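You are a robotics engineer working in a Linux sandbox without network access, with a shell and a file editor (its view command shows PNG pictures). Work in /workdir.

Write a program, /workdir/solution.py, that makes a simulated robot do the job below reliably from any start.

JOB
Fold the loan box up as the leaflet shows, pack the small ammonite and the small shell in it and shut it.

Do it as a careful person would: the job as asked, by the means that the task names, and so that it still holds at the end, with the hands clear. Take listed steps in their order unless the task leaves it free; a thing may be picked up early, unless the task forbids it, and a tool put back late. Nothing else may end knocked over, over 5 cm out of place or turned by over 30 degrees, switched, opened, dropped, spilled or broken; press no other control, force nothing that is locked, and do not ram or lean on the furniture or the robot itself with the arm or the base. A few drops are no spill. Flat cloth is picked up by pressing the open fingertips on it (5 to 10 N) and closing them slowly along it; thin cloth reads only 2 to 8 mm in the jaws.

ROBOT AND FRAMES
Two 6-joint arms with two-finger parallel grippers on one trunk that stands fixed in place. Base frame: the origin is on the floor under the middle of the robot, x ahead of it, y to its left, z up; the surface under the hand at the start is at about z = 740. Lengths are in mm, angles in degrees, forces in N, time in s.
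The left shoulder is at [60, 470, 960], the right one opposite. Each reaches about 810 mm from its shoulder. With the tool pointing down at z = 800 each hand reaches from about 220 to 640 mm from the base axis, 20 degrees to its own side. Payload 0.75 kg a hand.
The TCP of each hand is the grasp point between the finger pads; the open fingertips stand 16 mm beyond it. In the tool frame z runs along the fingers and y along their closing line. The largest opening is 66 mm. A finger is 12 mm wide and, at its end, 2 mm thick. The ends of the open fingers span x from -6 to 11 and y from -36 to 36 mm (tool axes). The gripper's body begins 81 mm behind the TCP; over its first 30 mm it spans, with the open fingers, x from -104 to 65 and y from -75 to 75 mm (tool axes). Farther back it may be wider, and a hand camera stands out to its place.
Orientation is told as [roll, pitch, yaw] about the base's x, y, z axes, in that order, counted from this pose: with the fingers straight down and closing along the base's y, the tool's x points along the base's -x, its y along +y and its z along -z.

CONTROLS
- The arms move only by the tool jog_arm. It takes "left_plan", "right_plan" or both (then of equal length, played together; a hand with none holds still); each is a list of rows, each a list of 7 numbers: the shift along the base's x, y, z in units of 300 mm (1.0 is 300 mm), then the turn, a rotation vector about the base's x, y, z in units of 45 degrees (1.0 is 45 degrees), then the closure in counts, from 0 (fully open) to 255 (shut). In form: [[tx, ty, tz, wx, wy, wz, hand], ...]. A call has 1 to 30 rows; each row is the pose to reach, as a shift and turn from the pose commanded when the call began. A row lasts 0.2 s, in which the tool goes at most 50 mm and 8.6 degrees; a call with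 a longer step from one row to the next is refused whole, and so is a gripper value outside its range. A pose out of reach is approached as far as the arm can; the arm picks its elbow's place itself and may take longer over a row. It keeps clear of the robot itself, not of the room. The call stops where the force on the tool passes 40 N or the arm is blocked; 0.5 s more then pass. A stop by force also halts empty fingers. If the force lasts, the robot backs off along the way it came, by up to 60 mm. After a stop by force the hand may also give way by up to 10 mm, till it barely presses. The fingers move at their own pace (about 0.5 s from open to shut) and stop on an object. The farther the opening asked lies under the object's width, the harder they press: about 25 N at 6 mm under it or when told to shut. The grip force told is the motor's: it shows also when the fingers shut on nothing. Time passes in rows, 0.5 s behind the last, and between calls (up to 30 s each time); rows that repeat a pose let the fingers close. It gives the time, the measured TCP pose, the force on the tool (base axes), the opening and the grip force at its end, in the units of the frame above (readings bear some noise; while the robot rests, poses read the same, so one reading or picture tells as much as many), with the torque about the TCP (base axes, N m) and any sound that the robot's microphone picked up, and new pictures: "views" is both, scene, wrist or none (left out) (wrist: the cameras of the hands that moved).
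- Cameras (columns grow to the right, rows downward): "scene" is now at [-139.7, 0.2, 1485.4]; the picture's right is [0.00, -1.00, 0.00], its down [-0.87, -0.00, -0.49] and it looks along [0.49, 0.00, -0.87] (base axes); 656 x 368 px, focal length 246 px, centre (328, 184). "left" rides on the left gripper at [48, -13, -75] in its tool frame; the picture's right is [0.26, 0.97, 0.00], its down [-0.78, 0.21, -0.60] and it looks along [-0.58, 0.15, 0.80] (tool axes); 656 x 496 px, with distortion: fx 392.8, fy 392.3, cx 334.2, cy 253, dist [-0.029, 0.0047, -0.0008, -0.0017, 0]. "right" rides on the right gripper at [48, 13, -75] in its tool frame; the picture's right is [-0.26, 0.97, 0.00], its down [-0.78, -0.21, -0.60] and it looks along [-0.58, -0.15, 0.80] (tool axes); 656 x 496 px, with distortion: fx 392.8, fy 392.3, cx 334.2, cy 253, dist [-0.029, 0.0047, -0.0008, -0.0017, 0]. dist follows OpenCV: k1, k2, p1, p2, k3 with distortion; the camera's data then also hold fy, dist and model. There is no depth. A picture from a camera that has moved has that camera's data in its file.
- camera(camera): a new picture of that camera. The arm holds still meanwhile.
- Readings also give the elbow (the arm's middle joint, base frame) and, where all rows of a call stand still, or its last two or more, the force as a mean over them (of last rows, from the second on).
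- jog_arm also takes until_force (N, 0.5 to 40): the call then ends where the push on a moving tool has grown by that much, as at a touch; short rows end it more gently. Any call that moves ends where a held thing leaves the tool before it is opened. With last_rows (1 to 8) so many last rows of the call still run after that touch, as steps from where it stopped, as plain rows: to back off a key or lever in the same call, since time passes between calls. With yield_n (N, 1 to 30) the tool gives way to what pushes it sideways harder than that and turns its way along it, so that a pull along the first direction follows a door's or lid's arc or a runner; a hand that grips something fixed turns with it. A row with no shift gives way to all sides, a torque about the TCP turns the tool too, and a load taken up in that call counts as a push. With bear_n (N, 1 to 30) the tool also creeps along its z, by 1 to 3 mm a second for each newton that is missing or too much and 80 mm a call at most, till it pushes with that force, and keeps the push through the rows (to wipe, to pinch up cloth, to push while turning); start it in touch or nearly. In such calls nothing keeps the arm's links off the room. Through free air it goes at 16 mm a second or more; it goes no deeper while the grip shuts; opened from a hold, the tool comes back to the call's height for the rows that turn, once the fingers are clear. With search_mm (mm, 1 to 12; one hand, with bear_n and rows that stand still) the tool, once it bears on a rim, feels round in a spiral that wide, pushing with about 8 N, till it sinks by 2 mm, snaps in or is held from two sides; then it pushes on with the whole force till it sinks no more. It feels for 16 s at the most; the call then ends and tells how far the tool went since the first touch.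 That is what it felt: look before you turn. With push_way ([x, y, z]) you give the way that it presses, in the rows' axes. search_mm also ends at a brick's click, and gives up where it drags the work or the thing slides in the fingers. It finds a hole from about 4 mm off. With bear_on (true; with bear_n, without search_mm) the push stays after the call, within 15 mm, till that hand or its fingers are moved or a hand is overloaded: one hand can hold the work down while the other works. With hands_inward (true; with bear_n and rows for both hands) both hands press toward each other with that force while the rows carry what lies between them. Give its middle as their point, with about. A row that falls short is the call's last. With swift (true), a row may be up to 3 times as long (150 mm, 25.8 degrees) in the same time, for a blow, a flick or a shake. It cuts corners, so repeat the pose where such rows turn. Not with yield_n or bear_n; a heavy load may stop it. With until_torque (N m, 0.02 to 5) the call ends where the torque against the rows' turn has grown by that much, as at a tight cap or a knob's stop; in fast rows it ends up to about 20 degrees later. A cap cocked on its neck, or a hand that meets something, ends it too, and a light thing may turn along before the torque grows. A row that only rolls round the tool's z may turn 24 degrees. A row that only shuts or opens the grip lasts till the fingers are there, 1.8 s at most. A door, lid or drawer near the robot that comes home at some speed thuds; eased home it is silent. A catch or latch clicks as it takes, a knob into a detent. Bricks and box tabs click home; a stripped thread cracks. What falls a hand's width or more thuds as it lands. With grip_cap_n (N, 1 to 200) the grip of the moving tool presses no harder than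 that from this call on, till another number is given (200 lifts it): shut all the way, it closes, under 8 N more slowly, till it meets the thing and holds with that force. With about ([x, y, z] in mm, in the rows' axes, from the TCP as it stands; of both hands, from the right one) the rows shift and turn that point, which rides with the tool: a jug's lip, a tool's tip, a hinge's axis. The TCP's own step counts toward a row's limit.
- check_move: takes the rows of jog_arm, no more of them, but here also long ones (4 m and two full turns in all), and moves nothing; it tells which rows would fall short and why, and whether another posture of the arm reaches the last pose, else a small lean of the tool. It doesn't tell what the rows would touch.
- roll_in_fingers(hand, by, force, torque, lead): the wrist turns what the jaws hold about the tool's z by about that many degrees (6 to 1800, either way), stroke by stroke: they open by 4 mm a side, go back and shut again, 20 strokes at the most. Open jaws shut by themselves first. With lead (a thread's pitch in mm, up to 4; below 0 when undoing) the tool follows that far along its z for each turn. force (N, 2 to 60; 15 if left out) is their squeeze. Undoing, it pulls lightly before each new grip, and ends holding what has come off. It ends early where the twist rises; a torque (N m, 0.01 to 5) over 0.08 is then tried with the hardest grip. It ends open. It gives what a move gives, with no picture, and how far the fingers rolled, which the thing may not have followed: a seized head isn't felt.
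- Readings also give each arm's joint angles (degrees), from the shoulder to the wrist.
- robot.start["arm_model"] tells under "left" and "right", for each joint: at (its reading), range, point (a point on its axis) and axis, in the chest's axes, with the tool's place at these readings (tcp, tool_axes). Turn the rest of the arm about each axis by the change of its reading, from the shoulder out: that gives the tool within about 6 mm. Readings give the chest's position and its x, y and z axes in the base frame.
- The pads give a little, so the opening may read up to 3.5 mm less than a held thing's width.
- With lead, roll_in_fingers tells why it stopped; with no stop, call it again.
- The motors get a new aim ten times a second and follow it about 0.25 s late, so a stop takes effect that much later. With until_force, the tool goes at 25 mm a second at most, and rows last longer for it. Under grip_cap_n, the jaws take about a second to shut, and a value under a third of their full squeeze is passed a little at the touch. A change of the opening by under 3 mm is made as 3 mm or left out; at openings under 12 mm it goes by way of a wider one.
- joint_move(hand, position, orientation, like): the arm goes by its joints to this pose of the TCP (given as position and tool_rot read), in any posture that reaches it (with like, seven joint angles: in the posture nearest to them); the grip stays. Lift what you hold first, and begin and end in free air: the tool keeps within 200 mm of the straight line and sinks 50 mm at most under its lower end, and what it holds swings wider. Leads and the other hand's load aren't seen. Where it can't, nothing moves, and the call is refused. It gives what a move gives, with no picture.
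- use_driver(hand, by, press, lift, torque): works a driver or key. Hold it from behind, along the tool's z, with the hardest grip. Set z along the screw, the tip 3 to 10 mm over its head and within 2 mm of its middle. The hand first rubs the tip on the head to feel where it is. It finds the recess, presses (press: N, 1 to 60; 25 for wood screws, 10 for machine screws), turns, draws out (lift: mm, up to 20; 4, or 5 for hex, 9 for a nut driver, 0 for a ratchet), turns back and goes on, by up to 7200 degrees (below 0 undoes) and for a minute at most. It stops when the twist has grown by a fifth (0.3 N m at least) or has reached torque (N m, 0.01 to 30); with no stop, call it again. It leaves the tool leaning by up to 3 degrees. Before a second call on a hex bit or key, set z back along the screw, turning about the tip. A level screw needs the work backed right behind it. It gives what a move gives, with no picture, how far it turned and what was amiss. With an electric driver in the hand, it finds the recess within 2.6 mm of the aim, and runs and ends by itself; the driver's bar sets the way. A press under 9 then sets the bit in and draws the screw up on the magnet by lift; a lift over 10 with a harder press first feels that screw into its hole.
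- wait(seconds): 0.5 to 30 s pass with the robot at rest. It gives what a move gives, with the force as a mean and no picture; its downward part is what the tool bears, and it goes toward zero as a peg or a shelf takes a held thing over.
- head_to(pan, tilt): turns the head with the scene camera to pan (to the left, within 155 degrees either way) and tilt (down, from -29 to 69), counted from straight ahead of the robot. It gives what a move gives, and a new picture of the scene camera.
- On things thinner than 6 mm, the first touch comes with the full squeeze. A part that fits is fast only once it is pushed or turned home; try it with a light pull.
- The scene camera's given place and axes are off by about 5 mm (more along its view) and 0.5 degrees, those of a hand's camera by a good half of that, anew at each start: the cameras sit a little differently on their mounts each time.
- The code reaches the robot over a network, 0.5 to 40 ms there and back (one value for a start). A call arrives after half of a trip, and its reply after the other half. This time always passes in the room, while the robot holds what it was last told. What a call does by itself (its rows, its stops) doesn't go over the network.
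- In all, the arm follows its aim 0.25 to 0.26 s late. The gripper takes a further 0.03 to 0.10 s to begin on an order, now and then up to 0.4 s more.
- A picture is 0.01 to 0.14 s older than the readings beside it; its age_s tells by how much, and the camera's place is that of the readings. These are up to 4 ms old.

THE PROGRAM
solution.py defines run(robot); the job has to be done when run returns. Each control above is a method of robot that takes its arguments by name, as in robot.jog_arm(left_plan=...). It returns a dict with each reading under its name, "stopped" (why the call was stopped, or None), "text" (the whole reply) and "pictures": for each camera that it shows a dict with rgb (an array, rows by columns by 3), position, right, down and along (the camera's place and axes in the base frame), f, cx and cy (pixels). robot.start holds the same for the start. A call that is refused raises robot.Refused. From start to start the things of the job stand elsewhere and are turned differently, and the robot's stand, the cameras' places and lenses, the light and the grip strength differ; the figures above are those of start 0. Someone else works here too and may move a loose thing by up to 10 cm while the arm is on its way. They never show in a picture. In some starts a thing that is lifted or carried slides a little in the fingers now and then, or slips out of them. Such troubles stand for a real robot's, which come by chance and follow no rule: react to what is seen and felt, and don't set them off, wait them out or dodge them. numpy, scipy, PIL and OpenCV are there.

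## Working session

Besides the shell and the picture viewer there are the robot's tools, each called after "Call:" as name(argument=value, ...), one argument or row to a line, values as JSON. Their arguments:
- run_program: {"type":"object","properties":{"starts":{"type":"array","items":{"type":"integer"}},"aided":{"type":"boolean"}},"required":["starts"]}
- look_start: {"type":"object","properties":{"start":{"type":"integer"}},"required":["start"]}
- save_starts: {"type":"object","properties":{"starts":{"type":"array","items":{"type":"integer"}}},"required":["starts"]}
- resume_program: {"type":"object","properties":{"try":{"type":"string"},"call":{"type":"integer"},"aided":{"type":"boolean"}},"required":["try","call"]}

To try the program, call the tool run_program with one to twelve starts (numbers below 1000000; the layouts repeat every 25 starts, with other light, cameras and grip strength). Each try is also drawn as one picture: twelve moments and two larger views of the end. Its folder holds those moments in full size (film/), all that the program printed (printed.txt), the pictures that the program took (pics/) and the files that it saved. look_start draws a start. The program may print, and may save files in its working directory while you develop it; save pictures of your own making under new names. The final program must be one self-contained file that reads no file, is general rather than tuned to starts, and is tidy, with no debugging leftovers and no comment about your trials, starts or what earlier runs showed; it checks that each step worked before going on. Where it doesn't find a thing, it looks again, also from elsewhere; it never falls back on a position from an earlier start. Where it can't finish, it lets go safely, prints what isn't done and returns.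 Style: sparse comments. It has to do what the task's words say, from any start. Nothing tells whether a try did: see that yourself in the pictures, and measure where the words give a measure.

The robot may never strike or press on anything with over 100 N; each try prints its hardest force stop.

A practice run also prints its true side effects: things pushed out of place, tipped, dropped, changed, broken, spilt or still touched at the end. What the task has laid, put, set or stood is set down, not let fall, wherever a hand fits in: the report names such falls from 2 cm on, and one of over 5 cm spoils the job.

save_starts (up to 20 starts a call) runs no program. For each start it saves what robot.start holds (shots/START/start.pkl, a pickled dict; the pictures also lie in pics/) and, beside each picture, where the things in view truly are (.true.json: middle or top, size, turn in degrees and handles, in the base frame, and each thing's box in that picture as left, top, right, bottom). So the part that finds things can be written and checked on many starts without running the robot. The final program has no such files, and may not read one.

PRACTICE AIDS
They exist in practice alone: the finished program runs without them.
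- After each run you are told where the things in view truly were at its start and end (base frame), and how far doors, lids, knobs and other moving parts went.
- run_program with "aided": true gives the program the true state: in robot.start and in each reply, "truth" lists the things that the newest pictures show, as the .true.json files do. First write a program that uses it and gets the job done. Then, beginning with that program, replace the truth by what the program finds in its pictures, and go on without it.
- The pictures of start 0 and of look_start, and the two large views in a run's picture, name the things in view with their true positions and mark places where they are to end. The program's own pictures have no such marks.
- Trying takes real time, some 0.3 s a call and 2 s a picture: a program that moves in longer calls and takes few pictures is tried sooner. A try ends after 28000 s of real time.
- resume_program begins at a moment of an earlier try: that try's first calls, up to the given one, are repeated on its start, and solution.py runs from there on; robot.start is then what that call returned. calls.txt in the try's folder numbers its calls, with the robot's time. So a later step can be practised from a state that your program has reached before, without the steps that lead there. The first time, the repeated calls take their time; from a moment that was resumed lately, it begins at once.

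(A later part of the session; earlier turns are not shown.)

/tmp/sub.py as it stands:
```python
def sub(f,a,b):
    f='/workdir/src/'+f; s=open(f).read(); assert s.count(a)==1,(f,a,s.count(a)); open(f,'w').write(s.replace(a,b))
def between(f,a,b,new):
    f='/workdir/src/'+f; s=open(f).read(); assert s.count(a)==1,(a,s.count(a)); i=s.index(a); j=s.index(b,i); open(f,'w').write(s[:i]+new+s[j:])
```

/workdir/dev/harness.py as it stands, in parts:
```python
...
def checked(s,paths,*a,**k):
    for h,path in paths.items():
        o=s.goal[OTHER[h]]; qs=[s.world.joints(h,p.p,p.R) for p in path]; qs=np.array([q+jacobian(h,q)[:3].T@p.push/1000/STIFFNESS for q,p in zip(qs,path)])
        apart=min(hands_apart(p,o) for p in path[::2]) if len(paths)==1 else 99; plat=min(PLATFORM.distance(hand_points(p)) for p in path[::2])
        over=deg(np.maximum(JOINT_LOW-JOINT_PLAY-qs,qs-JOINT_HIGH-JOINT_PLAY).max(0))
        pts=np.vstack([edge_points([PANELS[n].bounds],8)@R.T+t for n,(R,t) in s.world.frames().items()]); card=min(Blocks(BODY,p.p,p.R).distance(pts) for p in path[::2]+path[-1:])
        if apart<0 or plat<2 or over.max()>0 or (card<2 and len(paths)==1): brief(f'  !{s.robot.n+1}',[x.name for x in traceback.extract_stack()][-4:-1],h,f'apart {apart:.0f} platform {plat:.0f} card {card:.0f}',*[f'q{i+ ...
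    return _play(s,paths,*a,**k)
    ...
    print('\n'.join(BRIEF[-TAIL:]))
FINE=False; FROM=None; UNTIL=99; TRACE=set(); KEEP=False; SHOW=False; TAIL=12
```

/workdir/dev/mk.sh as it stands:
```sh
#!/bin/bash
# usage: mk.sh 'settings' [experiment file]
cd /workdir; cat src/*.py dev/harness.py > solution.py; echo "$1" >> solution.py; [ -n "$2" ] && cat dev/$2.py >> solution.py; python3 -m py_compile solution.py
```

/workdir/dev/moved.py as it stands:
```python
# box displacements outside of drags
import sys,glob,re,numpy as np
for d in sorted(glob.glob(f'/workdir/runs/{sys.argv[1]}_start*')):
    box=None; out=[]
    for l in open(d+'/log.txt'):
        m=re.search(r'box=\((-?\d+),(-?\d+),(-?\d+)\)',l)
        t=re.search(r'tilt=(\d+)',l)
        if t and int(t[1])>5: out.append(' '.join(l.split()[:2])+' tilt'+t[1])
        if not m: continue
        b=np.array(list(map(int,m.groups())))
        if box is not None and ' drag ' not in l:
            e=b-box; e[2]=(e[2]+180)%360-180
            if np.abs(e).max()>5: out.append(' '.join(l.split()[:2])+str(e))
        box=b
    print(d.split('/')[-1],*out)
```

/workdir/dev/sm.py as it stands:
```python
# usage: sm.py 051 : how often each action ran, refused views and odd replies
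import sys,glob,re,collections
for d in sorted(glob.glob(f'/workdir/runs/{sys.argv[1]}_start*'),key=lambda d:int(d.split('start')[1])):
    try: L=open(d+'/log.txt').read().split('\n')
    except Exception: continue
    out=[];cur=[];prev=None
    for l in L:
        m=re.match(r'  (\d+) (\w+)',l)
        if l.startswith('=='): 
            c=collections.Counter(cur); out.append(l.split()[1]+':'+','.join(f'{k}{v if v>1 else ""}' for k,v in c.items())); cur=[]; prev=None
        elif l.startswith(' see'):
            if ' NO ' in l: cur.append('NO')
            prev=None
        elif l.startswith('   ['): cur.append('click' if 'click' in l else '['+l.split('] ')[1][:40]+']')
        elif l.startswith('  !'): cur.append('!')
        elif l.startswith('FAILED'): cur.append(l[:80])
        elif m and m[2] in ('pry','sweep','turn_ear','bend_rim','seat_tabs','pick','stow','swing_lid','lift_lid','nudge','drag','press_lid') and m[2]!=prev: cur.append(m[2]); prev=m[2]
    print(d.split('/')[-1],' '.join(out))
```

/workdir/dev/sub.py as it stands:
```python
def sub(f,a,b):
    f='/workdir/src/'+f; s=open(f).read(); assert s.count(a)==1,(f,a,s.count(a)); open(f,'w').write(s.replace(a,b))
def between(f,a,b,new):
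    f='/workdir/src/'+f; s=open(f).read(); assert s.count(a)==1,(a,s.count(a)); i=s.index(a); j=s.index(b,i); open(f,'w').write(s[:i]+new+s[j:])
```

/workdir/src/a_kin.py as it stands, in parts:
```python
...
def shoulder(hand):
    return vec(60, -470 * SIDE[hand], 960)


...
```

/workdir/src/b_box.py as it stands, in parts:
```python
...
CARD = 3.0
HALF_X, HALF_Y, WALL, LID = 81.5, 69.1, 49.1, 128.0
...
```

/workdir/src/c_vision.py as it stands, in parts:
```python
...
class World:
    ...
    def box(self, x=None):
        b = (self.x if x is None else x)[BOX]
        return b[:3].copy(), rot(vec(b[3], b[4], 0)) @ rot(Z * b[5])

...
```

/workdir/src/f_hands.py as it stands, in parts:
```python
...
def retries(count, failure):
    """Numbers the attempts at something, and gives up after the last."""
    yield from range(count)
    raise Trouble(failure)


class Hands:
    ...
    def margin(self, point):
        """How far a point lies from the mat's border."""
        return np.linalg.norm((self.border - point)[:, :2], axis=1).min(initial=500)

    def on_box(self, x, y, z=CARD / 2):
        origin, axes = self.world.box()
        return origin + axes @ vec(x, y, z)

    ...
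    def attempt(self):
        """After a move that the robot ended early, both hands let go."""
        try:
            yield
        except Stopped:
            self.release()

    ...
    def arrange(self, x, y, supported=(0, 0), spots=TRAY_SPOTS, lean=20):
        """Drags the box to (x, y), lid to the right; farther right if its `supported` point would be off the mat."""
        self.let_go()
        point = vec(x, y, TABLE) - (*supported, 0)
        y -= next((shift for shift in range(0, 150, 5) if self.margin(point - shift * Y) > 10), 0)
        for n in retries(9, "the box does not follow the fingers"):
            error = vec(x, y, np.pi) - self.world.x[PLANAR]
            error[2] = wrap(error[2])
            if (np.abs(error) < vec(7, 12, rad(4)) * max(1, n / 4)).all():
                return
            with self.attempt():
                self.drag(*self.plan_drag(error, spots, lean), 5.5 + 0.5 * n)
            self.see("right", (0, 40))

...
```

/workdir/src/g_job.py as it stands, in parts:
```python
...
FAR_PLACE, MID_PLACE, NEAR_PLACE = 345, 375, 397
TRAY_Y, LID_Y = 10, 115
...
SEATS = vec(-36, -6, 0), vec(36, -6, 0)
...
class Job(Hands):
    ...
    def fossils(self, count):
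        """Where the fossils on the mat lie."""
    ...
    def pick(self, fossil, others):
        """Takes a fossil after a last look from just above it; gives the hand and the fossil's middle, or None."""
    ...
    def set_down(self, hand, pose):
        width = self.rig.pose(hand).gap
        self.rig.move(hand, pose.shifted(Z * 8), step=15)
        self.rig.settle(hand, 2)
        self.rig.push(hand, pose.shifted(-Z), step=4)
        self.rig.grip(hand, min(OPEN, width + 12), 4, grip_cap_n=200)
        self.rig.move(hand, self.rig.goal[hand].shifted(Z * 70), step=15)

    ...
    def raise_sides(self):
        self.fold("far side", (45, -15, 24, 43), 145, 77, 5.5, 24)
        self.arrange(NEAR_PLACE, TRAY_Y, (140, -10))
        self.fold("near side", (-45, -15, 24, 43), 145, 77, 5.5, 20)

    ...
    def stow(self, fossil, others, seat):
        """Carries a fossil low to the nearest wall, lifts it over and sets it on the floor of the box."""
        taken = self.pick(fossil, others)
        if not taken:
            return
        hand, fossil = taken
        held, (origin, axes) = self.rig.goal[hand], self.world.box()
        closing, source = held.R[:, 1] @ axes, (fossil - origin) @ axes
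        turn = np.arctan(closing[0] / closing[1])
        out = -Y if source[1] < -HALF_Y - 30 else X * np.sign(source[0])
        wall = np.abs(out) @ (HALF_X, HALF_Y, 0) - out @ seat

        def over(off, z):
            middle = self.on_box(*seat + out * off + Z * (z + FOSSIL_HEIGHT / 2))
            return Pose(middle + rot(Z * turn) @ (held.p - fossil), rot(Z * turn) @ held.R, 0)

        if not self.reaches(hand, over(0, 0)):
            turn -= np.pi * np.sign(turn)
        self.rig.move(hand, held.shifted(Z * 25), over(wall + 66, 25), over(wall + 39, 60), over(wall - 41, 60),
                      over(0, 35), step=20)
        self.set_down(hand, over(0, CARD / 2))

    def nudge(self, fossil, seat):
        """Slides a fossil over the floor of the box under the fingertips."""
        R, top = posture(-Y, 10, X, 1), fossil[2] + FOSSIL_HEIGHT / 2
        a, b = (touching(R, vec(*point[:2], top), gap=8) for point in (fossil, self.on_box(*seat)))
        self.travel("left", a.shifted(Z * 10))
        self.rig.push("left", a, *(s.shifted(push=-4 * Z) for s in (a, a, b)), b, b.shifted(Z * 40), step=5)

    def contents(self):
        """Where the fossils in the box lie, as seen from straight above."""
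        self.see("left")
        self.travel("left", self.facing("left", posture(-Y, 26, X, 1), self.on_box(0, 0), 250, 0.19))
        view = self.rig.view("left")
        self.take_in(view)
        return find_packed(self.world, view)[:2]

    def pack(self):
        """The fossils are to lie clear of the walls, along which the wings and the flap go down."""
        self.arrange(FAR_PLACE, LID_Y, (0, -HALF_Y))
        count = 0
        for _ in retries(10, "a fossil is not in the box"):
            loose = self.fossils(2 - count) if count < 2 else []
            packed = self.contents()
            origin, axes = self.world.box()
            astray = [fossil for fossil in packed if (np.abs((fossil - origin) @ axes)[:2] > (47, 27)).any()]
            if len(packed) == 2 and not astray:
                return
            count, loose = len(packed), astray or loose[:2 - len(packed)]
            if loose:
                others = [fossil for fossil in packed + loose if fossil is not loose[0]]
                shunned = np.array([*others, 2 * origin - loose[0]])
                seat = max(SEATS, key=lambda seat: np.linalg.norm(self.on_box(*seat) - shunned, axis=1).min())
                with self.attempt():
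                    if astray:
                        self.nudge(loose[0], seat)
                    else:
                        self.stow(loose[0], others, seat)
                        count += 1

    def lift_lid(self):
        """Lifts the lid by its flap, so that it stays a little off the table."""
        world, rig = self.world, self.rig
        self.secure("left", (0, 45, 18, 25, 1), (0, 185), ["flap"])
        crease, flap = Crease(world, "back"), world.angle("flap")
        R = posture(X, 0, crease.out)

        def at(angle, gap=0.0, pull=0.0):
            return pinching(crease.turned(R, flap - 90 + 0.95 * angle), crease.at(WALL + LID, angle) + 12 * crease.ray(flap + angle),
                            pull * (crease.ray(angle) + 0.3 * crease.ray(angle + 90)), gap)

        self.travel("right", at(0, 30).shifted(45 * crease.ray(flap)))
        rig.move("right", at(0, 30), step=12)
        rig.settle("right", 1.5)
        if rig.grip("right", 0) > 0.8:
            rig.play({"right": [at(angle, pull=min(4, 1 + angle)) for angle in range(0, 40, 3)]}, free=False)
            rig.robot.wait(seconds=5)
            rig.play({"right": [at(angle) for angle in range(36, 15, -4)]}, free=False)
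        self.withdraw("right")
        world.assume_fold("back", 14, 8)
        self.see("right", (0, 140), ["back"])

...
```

```bash
cd /workdir && cat > /tmp/ed.py <<'EOF'
exec(open('/workdir/dev/sub.py').read())
sub('g_job.py','(140, -10)','(135, -15)')
sub('f_hands.py','''        y -= next((shift for''','''        if self.margin(point) < 5:
            y -= next((shift for''')
between('g_job.py','    def pack(self','    def lift_lid(','''    def free_seat(self, fossil, packed):
        """The seat farthest from the fossil that is packed, else the nearest."""
        return max(SEATS, key=lambda seat: min((np.linalg.norm(self.on_box(*seat) - other) for other in packed),
                                               default=-np.linalg.norm(self.on_box(*seat) - fossil)))

    def pack(self):
        """The fossils are to lie clear of the walls, along which the wings and the flap go down."""
        self.arrange(FAR_PLACE, LID_Y, (0, -HALF_Y))
        count = 0
        for _ in retries(10, "a fossil is not in the box"):
            loose = self.fossils(2 - count) if count < 2 else []
            packed = self.contents()
            origin, axes = self.world.box()
            astray = [fossil for fossil in packed if (np.abs((fossil - origin) @ axes)[:2] > (47, 27)).any()]
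            count = len(packed)
            loose = sorted(loose[:2 - count], key=lambda fossil: -np.linalg.norm(fossil - shoulder("left")))
            with self.attempt():
                if astray:
                    self.nudge(astray[0], self.free_seat(astray[0], [f for f in packed if f is not astray[0]]))
                elif count == 2:
                    return
                elif loose:
                    count += self.stow(loose[0], packed + loose[1:], self.free_seat(loose[0], packed))

''')
sub('g_job.py','''        taken = self.pick(fossil, others)
        if not taken:
            return
''','''        taken = self.pick(fossil, others)
        if not taken:
            return False
''')
sub('g_job.py','''        self.set_down(hand, over(0, CARD / 2))
''','''        self.set_down(hand, over(0, CARD / 2))
        return True
''')
EOF
python3 /tmp/ed.py; sed -i 's/(card<2 and len(paths)==1)/(card<CARDMIN and len(paths)==1)/; s/^FINE=False;/CARDMIN=2; FINE=False;/' dev/harness.py; dev/mk.sh 'TAIL=1; CARDMIN=12' && timeout 550 python3 dev/fake.py 3 9 2>&1 | tail -30
```

```text
3   !110 ['hold', 'travel', 'move'] left apart 70 platform 137 card 11
  !111 ['hold', 'push', 'move'] left apart 136 platform 174 card 5
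  !112 ['rest', 'push', 'move'] left apart 138 platform 174 card 5
  !126 ['let_go', 'push', 'move'] left apart 112 platform 174 card 5
== s10 call 401 t=1009
    box [345.  10. 742.] [array([381.,  16., 753.]), array([309.,  17., 754.])]
9   !132 ['hold', 'travel', 'move'] left apart 69 platform 137 card 11
  !133 ['hold', 'push', 'move'] left apart 136 platform 174 card 5
  !134 ['rest', 'push', 'move'] left apart 138 platform 174 card 5
  !148 ['let_go', 'push', 'move'] left apart 112 platform 174 card 5
== s10 call 413 t=997
    box [345. 115. 742.] [array([378., 124., 754.]), array([312., 124., 753.])]
```

```bash
cd /workdir && rm -rf runs/05[4-8]_*/pics runs/05[4-8]_*/film; dev/mk.sh 'TRACE={"pry","sweep","insist","pick","set_down","stow","tuck_flap","swing_lid","seat_tabs","turn_ear","bend_rim","nudge"}; KEEP=False; TAIL=1; FINE=True'
```

```text
(no output)
```

Call:
run_program(
  starts=[3,28,39,43,50,61],
  aided=true,
)

```text
start 3: the program ran to its end; ended at 640 s after 273 calls; force stops 0; side effects: loan box lid is still touched; picture: runs/061_start3/film.png
truly, at the start (base frame, mm): loan box middle [355.0, -44.0, 741.0], turned 139.0 degrees; small ammonite middle [650.0, -152.0, 751.0], turned -87.0 degrees; loan box inside top [354.0, -45.0, 743.0], turned 139.0 degrees; small shell middle [574.0, 100.0, 751.0], turned 157.0 degrees; loan box right front ear middle [338.0, 97.0, 741.0], turned to -0.0 degrees (shut 90.0, open 0.0); loan box inner wall middle [453.0, 68.0, 741.0], turned to 0.0 degrees (shut 90.0, open 0.0); loan box wall top middle [435.0, 48.0, 741.0], turned to -0.0 degrees (shut 90.0, open 0.0); loan box front wall middle [417.0, 27.0, 741.0], turned to -0.0 degrees (shut 90.0, open 0.0); loan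 box left back ear middle [374.0, -184.0, 741.0], turned to 0.0 degrees (shut 90.0, open 0.0); loan box left lid wing middle [306.0, -246.0, 741.0], turned to 0.0 degrees (shut 90.0, open 0.0); box leaflet middle [632.0, -460.0, 873.0], turned -136.0 degrees; loan box right side middle [275.0, 26.0, 741.0], turned to -0.0 degrees (shut 90.0, open 0.0); loan box left side middle [436.0, -114.0, 741.0], turned to -0.0 degrees (shut 90.0, open 0.0); loan box left front ear middle [498.0, -42.0, 741.0], turned to -0.0 degrees (shut 90.0, open 0.0); loan box back wall middle [294.0, -115.0, 741.0], turned to -0.0 degrees (shut 90.0, open 0.0); loan box lid middle [236.0, -182.0, 741.0], turned to 0.0 degrees (shut 90.0, open 0.0)
truly, at the end (base frame, mm): loan box middle [388.0, 1.0, 742.0], turned -179.0 degrees; small ammonite middle [650.0, -152.0, 751.0], turned -87.0 degrees; loan box inside top [388.0, 0.0, 743.0], turned -179.0 degrees; small shell middle [562.0, 224.0, 751.0], turned 156.0 degrees; loan box back wall middle [388.0, -92.0, 742.0], turned to -0.6 degrees (shut 90.0, open 0.0); loan box lid middle [389.0, -181.0, 741.0], turned to 0.5 degrees (shut 90.0, open 0.0); loan box right back ear middle [331.0, -66.0, 769.0], turned to 87.1 degrees (shut 90.0, open 0.0); loan box left back ear middle [447.0, -66.0, 771.0], turned to 85.3 degrees (shut 90.0, open 0.0); loan box right lid wing middle [294.0, -185.0, 742.0], turned to 0.1 degrees (shut 90.0, open 0.0); loan box left lid wing middle [485.0, -183.0, 742.0], turned to 0.1 degrees (shut 90.0, open 0.0); loan box lid flap middle [390.0, -265.0, 742.0], turned to 0.2 degrees (shut 90.0, open 0.0); loan box right side middle [303.0, 1.0, 766.0], turned to 83.9 degrees (shut 90.0, open 0.0); loan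 box left side middle [473.0, 2.0, 766.0], turned to 80.0 degrees (shut 90.0, open 0.0); loan box right front ear middle [332.0, 68.0, 769.0], turned to 87.5 degrees (shut 90.0, open 0.0); loan box left front ear middle [444.0, 70.0, 771.0], turned to 85.9 degrees (shut 90.0, open 0.0); loan box wall top middle [386.0, 123.0, 742.0], turned to 0.4 degrees (shut 90.0, open 0.0)
truly, parts that move: loan box right front ear turns from 90 (shut) to 0 (open) degrees: -0 at the start, -21.2 to 149.7 on the way, 87.5 at the end; loan box inner wall turns from 90 (shut) to 0 (open) degrees: 0 at the start, 0 to 2.1 on the way, 0.3 at the end; loan box wall top turns from 90 (shut) to 0 (open) degrees: -0 at the start, -0.1 to 1.1 on the way, 0.4 at the end; loan box front wall turns from 90 (shut) to 0 (open) degrees: -0 at the start, -3 to 1 on the way, 0.1 at the end; loan box left back ear turns from 90 (shut) to 0 (open) degrees: 0 at the start, -4.5 to 146 on the way, 85.3 at the end; loan box left lid wing turns from 90 (shut) to 0 (open) degrees: 0 at the start, 0 to 0.1 on the way, 0.1 at the end; loan box right side turns from 90 (shut) to 0 (open) degrees: -0 at the start, -0 to 143.8 on the way, 83.9 at the end; loan box left side turns from 90 (shut) to 0 (open) degrees: -0 at the start, -0 to 136.7 on the way, 80 at the end
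== end call 273 t=640

start 28: the program ran to its end; ended at 662 s after 287 calls; force stops 0; side effects: loan box lid is still touched; picture: runs/061_start28/film.png
truly, at the start (base frame, mm): loan box middle [355.0, -44.0, 741.0], turned 139.0 degrees; small ammonite middle [650.0, -152.0, 751.0], turned -87.0 degrees; loan box inside top [354.0, -45.0, 743.0], turned 139.0 degrees; small shell middle [574.0, 100.0, 751.0], turned 157.0 degrees; loan box right front ear middle [338.0, 97.0, 741.0], turned to -0.0 degrees (shut 90.0, open 0.0); loan box inner wall middle [453.0, 68.0, 741.0], turned to 0.0 degrees (shut 90.0, open 0.0); loan box wall top middle [435.0, 48.0, 741.0], turned to -0.0 degrees (shut 90.0, open 0.0); loan box front wall middle [417.0, 27.0, 741.0], turned to -0.0 degrees (shut 90.0, open 0.0); loan box right side middle [275.0, 26.0, 741.0], turned to -0.0 degrees (shut 90.0, open 0.0); loan box left back ear middle [374.0, -184.0, 741.0], turned to 0.0 degrees (shut 90.0, open 0.0); loan box left lid wing middle [306.0, -246.0, 741.0], turned to 0.0 degrees (shut 90.0, open 0.0); loan box back wall middle [294.0, -115.0, 741.0], turned to -0.0 degrees (shut 90.0, open 0.0); loan box left side middle [436.0, -114.0, 741.0], turned to -0.0 degrees (shut 90.0, open 0.0); loan box lid middle [236.0, -182.0, 741.0], turned to 0.0 degrees (shut 90.0, open 0.0); loan box left front ear middle [498.0, -42.0, 741.0], turned to -0.0 degrees (shut 90.0, open 0.0); loan box lid flap middle [181.0, -245.0, 741.0], turned to 0.0 degrees (shut 90.0, open 0.0)
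truly, at the end (base frame, mm): loan box middle [373.0, -5.0, 742.0], turned -180.0 degrees; small ammonite middle [650.0, -152.0, 751.0], turned -87.0 degrees; loan box inside top [373.0, -7.0, 743.0], turned -180.0 degrees; loan box back wall middle [374.0, -99.0, 742.0], turned to -0.3 degrees (shut 90.0, open 0.0); loan box lid middle [374.0, -187.0, 741.0], turned to 0.2 degrees (shut 90.0, open 0.0); loan box right back ear middle [316.0, -73.0, 769.0], turned to 86.8 degrees (shut 90.0, open 0.0); loan box left back ear middle [432.0, -72.0, 771.0], turned to 85.9 degrees (shut 90.0, open 0.0); loan box right lid wing middle [279.0, -191.0, 742.0], turned to 0.1 degrees (shut 90.0, open 0.0); loan box left lid wing middle [470.0, -190.0, 742.0], turned to 0.1 degrees (shut 90.0, open 0.0); loan box lid flap middle [375.0, -271.0, 742.0], turned to 0.0 degrees (shut 90.0, open 0.0); loan box right side middle [289.0, -6.0, 766.0], turned to 83.1 degrees (shut 90.0, open 0.0); loan box left side middle [459.0, -5.0, 766.0], turned to 79.6 degrees (shut 90.0, open 0.0); loan box right front ear middle [317.0, 62.0, 769.0], turned to 87.2 degrees (shut 90.0, open 0.0); loan box left front ear middle [430.0, 63.0, 771.0], turned to 85.3 degrees (shut 90.0, open 0.0); loan box wall top middle [372.0, 117.0, 742.0], turned to 0.3 degrees (shut 90.0, open 0.0); loan box inner wall middle [372.0, 144.0, 742.0], turned to 0.3 degrees (shut 90.0, open 0.0)
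truly, parts that move: loan box right front ear turns from 90 (shut) to 0 (open) degrees: -0 at the start, -17.1 to 149.4 on the way, 87.2 at the end; loan box inner wall turns from 90 (shut) to 0 (open) degrees: 0 at the start, 0 to 1.4 on the way, 0.3 at the end; loan box wall top turns from 90 (shut) to 0 (open) degrees: -0 at the start, -0.1 to 0.7 on the way, 0.3 at the end; loan box front wall turns from 90 (shut) to 0 (open) degrees: -0 at the start, -1.9 to 0.1 on the way, 0.1 at the end; loan box right side turns from 90 (shut) to 0 (open) degrees: -0 at the start, -0 to 142.3 on the way, 83.1 at the end; loan box left back ear turns from 90 (shut) to 0 (open) degrees: 0 at the start, -3.9 to 147.5 on the way, 85.9 at the end; loan box left lid wing turns from 90 (shut) to 0 (open) degrees: 0 at the start, 0 to 0.1 on the way, 0.1 at the end; loan box back wall turns from 90 (shut) to 0 (open) degrees: -0 at the start, -1 to 0.1 on the way, -0.3 at the end
== end call 287 t=662

start 39: the program ran to its end; ended at 1043 s after 450 calls; force stops 0; side effects: none; picture: runs/061_start39/film.png
truly, at the start (base frame, mm): loan box middle [275.0, -99.0, 741.0], turned 161.0 degrees; small ammonite middle [335.0, 208.0, 751.0], turned -67.0 degrees; loan box inside top [275.0, -100.0, 743.0], turned 161.0 degrees; small shell middle [407.0, 313.0, 751.0], turned -27.0 degrees; loan box left front ear middle [407.0, -44.0, 741.0], turned to -0.0 degrees (shut 90.0, open 0.0); loan box front wall middle [306.0, -10.0, 741.0], turned to -0.0 degrees (shut 90.0, open 0.0); loan box left side middle [375.0, -134.0, 741.0], turned to -0.0 degrees (shut 90.0, open 0.0); loan box wall top middle [316.0, 16.0, 741.0], turned to -0.0 degrees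 (shut 90.0, open 0.0); loan box inner wall middle [325.0, 42.0, 741.0], turned to 0.0 degrees (shut 90.0, open 0.0); loan box left back ear middle [344.0, -222.0, 741.0], turned to 0.0 degrees (shut 90.0, open 0.0); loan box back wall middle [244.0, -187.0, 741.0], turned to -0.0 degrees (shut 90.0, open 0.0); loan box right front ear middle [207.0, 26.0, 741.0], turned to -0.0 degrees (shut 90.0, open 0.0); loan box lid middle [215.0, -271.0, 741.0], turned to -0.0 degrees (shut 90.0, open 0.0); loan box left lid wing middle [304.0, -305.0, 741.0], turned to 0.0 degrees (shut 90.0, open 0.0); box leaflet middle [693.0, -71.0, 873.0], turned -78.0 degrees; loan box lid flap middle [187.0, -350.0, 741.0], turned to 0.0 degrees (shut 90.0, open 0.0)
truly, at the end (base frame, mm): loan box middle [344.0, 110.0, 741.0], turned 179.0 degrees; loan box wall top middle [345.0, 176.0, 791.0], turned to 88.9 degrees (shut 90.0, open 0.0); loan box right front ear middle [293.0, 177.0, 766.0], turned to 89.6 degrees (shut 90.0, open 0.0); loan box front wall middle [345.0, 180.0, 766.0], turned to 89.4 degrees (shut 90.0, open 0.0); loan box inner wall middle [345.0, 173.0, 766.0], turned to 90.3 degrees (shut 90.0, open 0.0); loan box lid flap middle [345.0, 168.0, 770.0], turned to 87.0 degrees (shut 90.0, open 0.0); girdle plate middle [370.0, 728.0, 801.0], turned 0.0 degrees; loan box lid middle [344.0, 103.0, 790.0], turned to 92.7 degrees (shut 90.0, open 0.0); loan box right side middle [262.0, 111.0, 766.0], turned to 89.2 degrees (shut 90.0, open 0.0); loan box right lid wing middle [268.0, 107.0, 772.0], turned to 92.1 degrees (shut 90.0, open 0.0); girdle plate middle [370.0, 773.0, 801.0], turned 0.0 degrees; loan box left side middle [426.0, 109.0, 766.0], turned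 to 89.2 degrees (shut 90.0, open 0.0); girdle holder middle [370.0, 750.0, 750.0], turned -90.0 degrees; loan box right back ear middle [289.0, 45.0, 766.0], turned to 89.4 degrees (shut 90.0, open 0.0); loan box back wall middle [343.0, 40.0, 766.0], turned to 87.4 degrees (shut 90.0, open 0.0); skull middle [215.0, 802.0, 752.0], turned -90.0 degrees
truly, parts that move: loan box left front ear turns from 90 (shut) to 0 (open) degrees: -0 at the start, -11.5 to 146.9 on the way, 89.6 at the end; loan box front wall turns from 90 (shut) to 0 (open) degrees: -0 at the start, -3.6 to 91.1 on the way, 89.4 at the end; loan box left side turns from 90 (shut) to 0 (open) degrees: -0 at the start, -0 to 140.1 on the way, 89.2 at the end; loan box wall top turns from 90 (shut) to 0 (open) degrees: -0 at the start, -0.1 to 93.1 on the way, 88.9 at the end; loan box inner wall turns from 90 (shut) to 0 (open) degrees: 0 at the start, 0 to 109.8 on the way, 90.3 at the end; loan box left back ear turns from 90 (shut) to 0 (open) degrees: 0 at the start, -11.5 to 147.1 on the way, 89.4 at the end; loan box back wall turns from 90 (shut) to 0 (open) degrees: -0 at the start, -0.7 to 90.5 on the way, 87.4 at the end; loan box right front ear turns from 90 (shut) to 0 (open) degrees: -0 at the start, -13.7 to 149.8 on the way, 89.6 at the end
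== s10 call 448 t=1035

start 43: the program ran to its end; ended at 1111 s after 498 calls; force stops 0; side effects: none; picture: runs/061_start43/film.png
truly, at the start (base frame, mm): loan box middle [443.0, -95.0, 741.0], turned -173.0 degrees; small ammonite middle [357.0, 101.0, 751.0], turned 70.0 degrees; loan box inside top [444.0, -96.0, 743.0], turned -173.0 degrees; small shell middle [273.0, 88.0, 751.0], turned -39.0 degrees; loan box right back ear middle [350.0, -201.0, 741.0], turned to 0.0 degrees (shut 90.0, open 0.0); loan box inner wall middle [425.0, 53.0, 741.0], turned to 0.0 degrees (shut 90.0, open 0.0); loan box right lid wing middle [372.0, -291.0, 741.0], turned to 0.0 degrees (shut 90.0, open 0.0); loan box back wall middle [455.0, -188.0, 741.0], turned to -0.0 degrees (shut 90.0, open 0.0); loan box wall top middle [428.0, 26.0, 741.0], turned to -0.0 degrees (shut 90.0, open 0.0); loan box right side middle [338.0, -108.0, 741.0], turned to -0.0 degrees (shut 90.0, open 0.0); loan box lid middle [466.0, -276.0, 741.0], turned to -0.0 degrees (shut 90.0, open 0.0); loan box front wall middle [432.0, -2.0, 741.0], turned to -0.0 degrees (shut 90.0, open 0.0); loan box right front ear middle [326.0, -14.0, 741.0], turned to -0.0 degrees (shut 90.0, open 0.0); loan box lid flap middle [477.0, -359.0, 741.0], turned to 0.0 degrees (shut 90.0, open 0.0); loan box left front ear middle [537.0, 13.0, 741.0], turned to -0.0 degrees (shut 90.0, open 0.0); loan box left back ear middle [560.0, -174.0, 741.0], turned to 0.0 degrees (shut 90.0, open 0.0)
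truly, at the end (base frame, mm): loan box middle [349.0, 110.0, 741.0], turned 180.0 degrees; girdle plate middle [420.0, 628.0, 801.0], turned 0.0 degrees; loan box wall top middle [350.0, 176.0, 791.0], turned to 89.3 degrees (shut 90.0, open 0.0); loan box right front ear middle [297.0, 176.0, 766.0], turned to 89.6 degrees (shut 90.0, open 0.0); girdle plate middle [420.0, 673.0, 801.0], turned 0.0 degrees; loan box front wall middle [350.0, 179.0, 766.0], turned to 89.4 degrees (shut 90.0, open 0.0); loan box inner wall middle [350.0, 172.0, 766.0], turned to 89.9 degrees (shut 90.0, open 0.0); loan box lid flap middle [350.0, 168.0, 770.0], turned to 86.9 degrees (shut 90.0, open 0.0); girdle holder middle [420.0, 650.0, 750.0], turned -90.0 degrees; skull middle [265.0, 702.0, 752.0], turned -90.0 degrees; loan box lid middle [349.0, 103.0, 790.0], turned to 92.7 degrees (shut 90.0, open 0.0); loan box right side middle [268.0, 110.0, 766.0], turned to 89.2 degrees (shut 90.0, open 0.0); loan box right lid wing middle [273.0, 106.0, 772.0], turned to 91.8 degrees (shut 90.0, open 0.0); loan box left side middle [431.0, 109.0, 766.0], turned to 89.2 degrees (shut 90.0, open 0.0); loan box right back ear middle [295.0, 44.0, 766.0], turned to 89.4 degrees (shut 90.0, open 0.0); loan box back wall middle [349.0, 40.0, 766.0], turned to 87.4 degrees (shut 90.0, open 0.0)
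truly, parts that move: loan box right back ear turns from 90 (shut) to 0 (open) degrees: 0 at the start, -10.2 to 149.3 on the way, 89.4 at the end; loan box inner wall turns from 90 (shut) to 0 (open) degrees: 0 at the start, 0 to 108.1 on the way, 89.9 at the end; loan box right lid wing turns from 90 (shut) to 0 (open) degrees: 0 at the start, 0 to 157.9 on the way, 91.8 at the end; loan box back wall turns from 90 (shut) to 0 (open) degrees: -0 at the start, -1.9 to 90.5 on the way, 87.4 at the end; loan box wall top turns from 90 (shut) to 0 (open) degrees: -0 at the start, -0.1 to 99.1 on the way, 89.3 at the end; loan box right side turns from 90 (shut) to 0 (open) degrees: -0 at the start, -0 to 139.4 on the way, 89.2 at the end; loan box lid turns from 90 (shut) to 0 (open) degrees: -0 at the start, -0.1 to 92.7 on the way, 92.7 at the end; loan box front wall turns from 90 (shut) to 0 (open) degrees: -0 at the start, -2.4 to 91.2 on the way, 89.4 at the end
== s10 call 496 t=1104

start 50: the program ran to its end; ended at 1171 s after 513 calls; force stops 0; side effects: none; picture: runs/061_start50/film.png
truly, at the start (base frame, mm): loan box middle [353.0, -214.0, 741.0], turned 37.0 degrees; small ammonite middle [370.0, 270.0, 751.0], turned -174.0 degrees; loan box inside top [352.0, -213.0, 743.0], turned 37.0 degrees; small shell middle [322.0, 154.0, 751.0], turned -172.0 degrees; loan box right lid wing middle [319.0, -9.0, 741.0], turned to 0.0 degrees (shut 90.0, open 0.0); loan box lid flap middle [194.0, -1.0, 741.0], turned to 0.0 degrees (shut 90.0, open 0.0); loan box right back ear middle [383.0, -76.0, 741.0], turned to 0.0 degrees (shut 90.0, open 0.0); loan box lid middle [244.0, -68.0, 741.0], turned to -0.0 degrees (shut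 90.0, open 0.0); loan box front wall middle [409.0, -289.0, 741.0], turned to -0.0 degrees (shut 90.0, open 0.0); loan box left side middle [268.0, -278.0, 741.0], turned to -0.0 degrees (shut 90.0, open 0.0); loan box back wall middle [297.0, -139.0, 741.0], turned to -0.0 degrees (shut 90.0, open 0.0); loan box right side middle [439.0, -151.0, 741.0], turned to -0.0 degrees (shut 90.0, open 0.0); loan box wall top middle [426.0, -312.0, 741.0], turned to -0.0 degrees (shut 90.0, open 0.0); loan box left front ear middle [325.0, -354.0, 741.0], turned to -0.0 degrees (shut 90.0, open 0.0); loan box left back ear middle [213.0, -203.0, 741.0], turned to 0.0 degrees (shut 90.0, open 0.0); loan box inner wall middle [443.0, -334.0, 741.0], turned to 0.0 degrees (shut 90.0, open 0.0)
truly, at the end (base frame, mm): loan box middle [363.0, 109.0, 741.0], turned 180.0 degrees; girdle plate middle [370.0, 678.0, 801.0], turned 0.0 degrees; loan box wall top middle [363.0, 176.0, 791.0], turned to 86.7 degrees (shut 90.0, open 0.0); loan box right front ear middle [311.0, 176.0, 766.0], turned to 89.6 degrees (shut 90.0, open 0.0); loan box front wall middle [363.0, 179.0, 766.0], turned to 89.4 degrees (shut 90.0, open 0.0); loan box inner wall middle [363.0, 172.0, 767.0], turned to 92.5 degrees (shut 90.0, open 0.0); loan box lid flap middle [363.0, 167.0, 770.0], turned to 87.0 degrees (shut 90.0, open 0.0); girdle plate middle [370.0, 723.0, 801.0], turned 0.0 degrees; girdle holder middle [370.0, 700.0, 750.0], turned -90.0 degrees; loan box lid middle [363.0, 102.0, 790.0], turned to 92.6 degrees (shut 90.0, open 0.0); loan box right side middle [281.0, 110.0, 766.0], turned to 89.2 degrees (shut 90.0, open 0.0); loan box right lid wing middle [287.0, 106.0, 772.0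], turned to 93.2 degrees (shut 90.0, open 0.0); loan box left side middle [445.0, 109.0, 766.0], turned to 89.2 degrees (shut 90.0, open 0.0); skull middle [215.0, 752.0, 752.0], turned -90.0 degrees; loan box right back ear middle [309.0, 44.0, 766.0], turned to 89.4 degrees (shut 90.0, open 0.0); loan box back wall middle [363.0, 39.0, 766.0], turned to 87.4 degrees (shut 90.0, open 0.0)
truly, parts that move: loan box right lid wing turns from 90 (shut) to 0 (open) degrees: 0 at the start, 0 to 160.1 on the way, 93.2 at the end; loan box lid flap turns from 90 (shut) to 0 (open) degrees: 0 at the start, 0 to 96.5 on the way, 87 at the end; loan box right back ear turns from 90 (shut) to 0 (open) degrees: 0 at the start, -17 to 149.6 on the way, 89.4 at the end; loan box lid turns from 90 (shut) to 0 (open) degrees: -0 at the start, -0.2 to 92.6 on the way, 92.6 at the end; loan box front wall turns from 90 (shut) to 0 (open) degrees: -0 at the start, -1.2 to 90.8 on the way, 89.4 at the end; loan box left side turns from 90 (shut) to 0 (open) degrees: -0 at the start, -0 to 138 on the way, 89.2 at the end; loan box back wall turns from 90 (shut) to 0 (open) degrees: -0 at the start, -1.3 to 90.5 on the way, 87.4 at the end; loan box right side turns from 90 (shut) to 0 (open) degrees: -0 at the start, -0 to 142.3 on the way, 89.2 at the end
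== s10 call 511 t=1162

start 61: the program ran to its end; ended at 259 s after 112 calls; force stops 0; side effects: none; picture: runs/061_start61/film.png
truly, at the start (base frame, mm): loan box middle [257.0, -97.0, 741.0], turned 170.0 degrees; small ammonite middle [329.0, 214.0, 751.0], turned 16.0 degrees; loan box inside top [256.0, -99.0, 743.0], turned 170.0 degrees; small shell middle [422.0, 246.0, 751.0], turned -40.0 degrees; loan box left side middle [361.0, -115.0, 741.0], turned to -0.0 degrees (shut 90.0, open 0.0); loan box left back ear middle [346.0, -207.0, 741.0], turned to 0.0 degrees (shut 90.0, open 0.0); loan box back wall middle [241.0, -190.0, 741.0], turned to -0.0 degrees (shut 90.0, open 0.0); loan box left front ear middle [377.0, -21.0, 741.0], turned to -0.0 degrees (shut 90.0, open 0.0); loan box front wall middle [272.0, -5.0, 741.0], turned to -0.0 degrees (shut 90.0, open 0.0); loan box left lid wing middle [320.0, -296.0, 741.0], turned to 0.0 degrees (shut 90.0, open 0.0); loan box lid middle [227.0, -277.0, 741.0], turned to -0.0 degrees (shut 90.0, open 0.0); loan box wall top middle [277.0, 23.0, 741.0], turned to -0.0 degrees (shut 90.0, open 0.0); loan box inner wall middle [281.0, 50.0, 741.0], turned to -0.0 degrees (shut 90.0, open 0.0); box leaflet middle [607.0, -61.0, 873.0], turned -93.0 degrees; loan box lid flap middle [213.0, -360.0, 741.0], turned to 0.0 degrees (shut 90.0, open 0.0)
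truly, at the end (base frame, mm): loan box middle [257.0, -97.0, 741.0], turned 170.0 degrees; small ammonite middle [329.0, 214.0, 751.0], turned 16.0 degrees; loan box inside top [256.0, -99.0, 743.0], turned 170.0 degrees; small shell middle [422.0, 246.0, 751.0], turned -40.0 degrees; loan box lid flap middle [213.0, -360.0, 741.0], turned to 0.0 degrees (shut 90.0, open 0.0); loan box left lid wing middle [320.0, -296.0, 741.0], turned to 0.0 degrees (shut 90.0, open 0.0); loan box lid middle [227.0, -277.0, 741.0], turned to -0.0 degrees (shut 90.0, open 0.0); loan box left back ear middle [346.0, -207.0, 741.0], turned to 0.0 degrees (shut 90.0, open 0.0); loan box back wall middle [241.0, -190.0, 741.0], turned to -0.0 degrees (shut 90.0, open 0.0); loan box right back ear middle [137.0, -172.0, 741.0], turned to 0.0 degrees (shut 90.0, open 0.0); loan box left side middle [361.0, -115.0, 741.0], turned to -0.0 degrees (shut 90.0, open 0.0); loan box right side middle [152.0, -80.0, 741.0], turned to -0.0 degrees (shut 90.0, open 0.0); loan box inner wall middle [281.0, 50.0, 741.0], turned to -0.0 degrees (shut 90.0, open 0.0)
truly, parts that move: loan box left side turns from 90 (shut) to 0 (open) degrees: -0 at the start, -0 to -0 on the way, -0 at the end; loan box left back ear turns from 90 (shut) to 0 (open) degrees: 0 at the start, 0 to 0 on the way, 0 at the end; loan box back wall turns from 90 (shut) to 0 (open) degrees: -0 at the start, -0 to -0 on the way, -0 at the end; loan box left front ear turns from 90 (shut) to 0 (open) degrees: -0 at the start, -0 to -0 on the way, -0 at the end; loan box front wall turns from 90 (shut) to 0 (open) degrees: -0 at the start, -0 to -0 on the way, -0 at the end; loan box left lid wing turns from 90 (shut) to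 0 (open) degrees: 0 at the start, 0 to 0 on the way, 0 at the end; loan box lid turns from 90 (shut) to 0 (open) degrees: -0 at the start, -0 to -0 on the way, -0 at the end; loan box wall top turns from 90 (shut) to 0 (open) degrees: -0 at the start, -0 to -0 on the way, -0 at the end
== end call 112 t=259
```

```bash
cd /workdir; python3 dev/sm.py 061 | cut -c1-420; python3 dev/moved.py 061
```

```text
061_start3 s1: s2:pick s3:drag2 s4:pry2,sweep2,drag end:drag3,turn_ear7,FAILED Trouble('the near front ear does not stay in')
061_start28 s1:NO4 s2:pick s3:drag3,NO s4:pry2,sweep2,drag end:drag2,turn_ear7,FAILED Trouble('the near front ear does not stay in')
061_start39 s1: s2:pick s3:drag s4:pry2,sweep2,drag s5:drag,turn_ear4 s6:pry,sweep s7:bend_rim,seat_tabs,click s8:drag2,pry3,sweep3 s9:drag,pick2,stow2 s10:lift_lid,swing_lid
061_start43 s1: s2:pick s3:drag2 s4:pry2,sweep2,drag s5:drag,turn_ear4 s6:pry,sweep s7:bend_rim,[stopped in row 2 (left hand): the held t]2,[stopped in row 1 (left hand): the held t],seat_tabs,click s8:drag3,pry3,sweep3 s9:drag,pick2,stow2 s10:lift_lid,swing_lid
061_start50 s1: s2:pick s3:drag5,NO s4:pry2,sweep2,drag s5:drag2,turn_ear4 s6:pry,sweep s7:bend_rim,seat_tabs,click s8:drag2,pry3,sweep3 s9:pick2,stow2 s10:lift_lid,swing_lid
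061_start61 end:NO93,FAILED Trouble('the blank is not to be seen')
061_start28
061_start3
061_start39
061_start43
061_start50
061_start61
```

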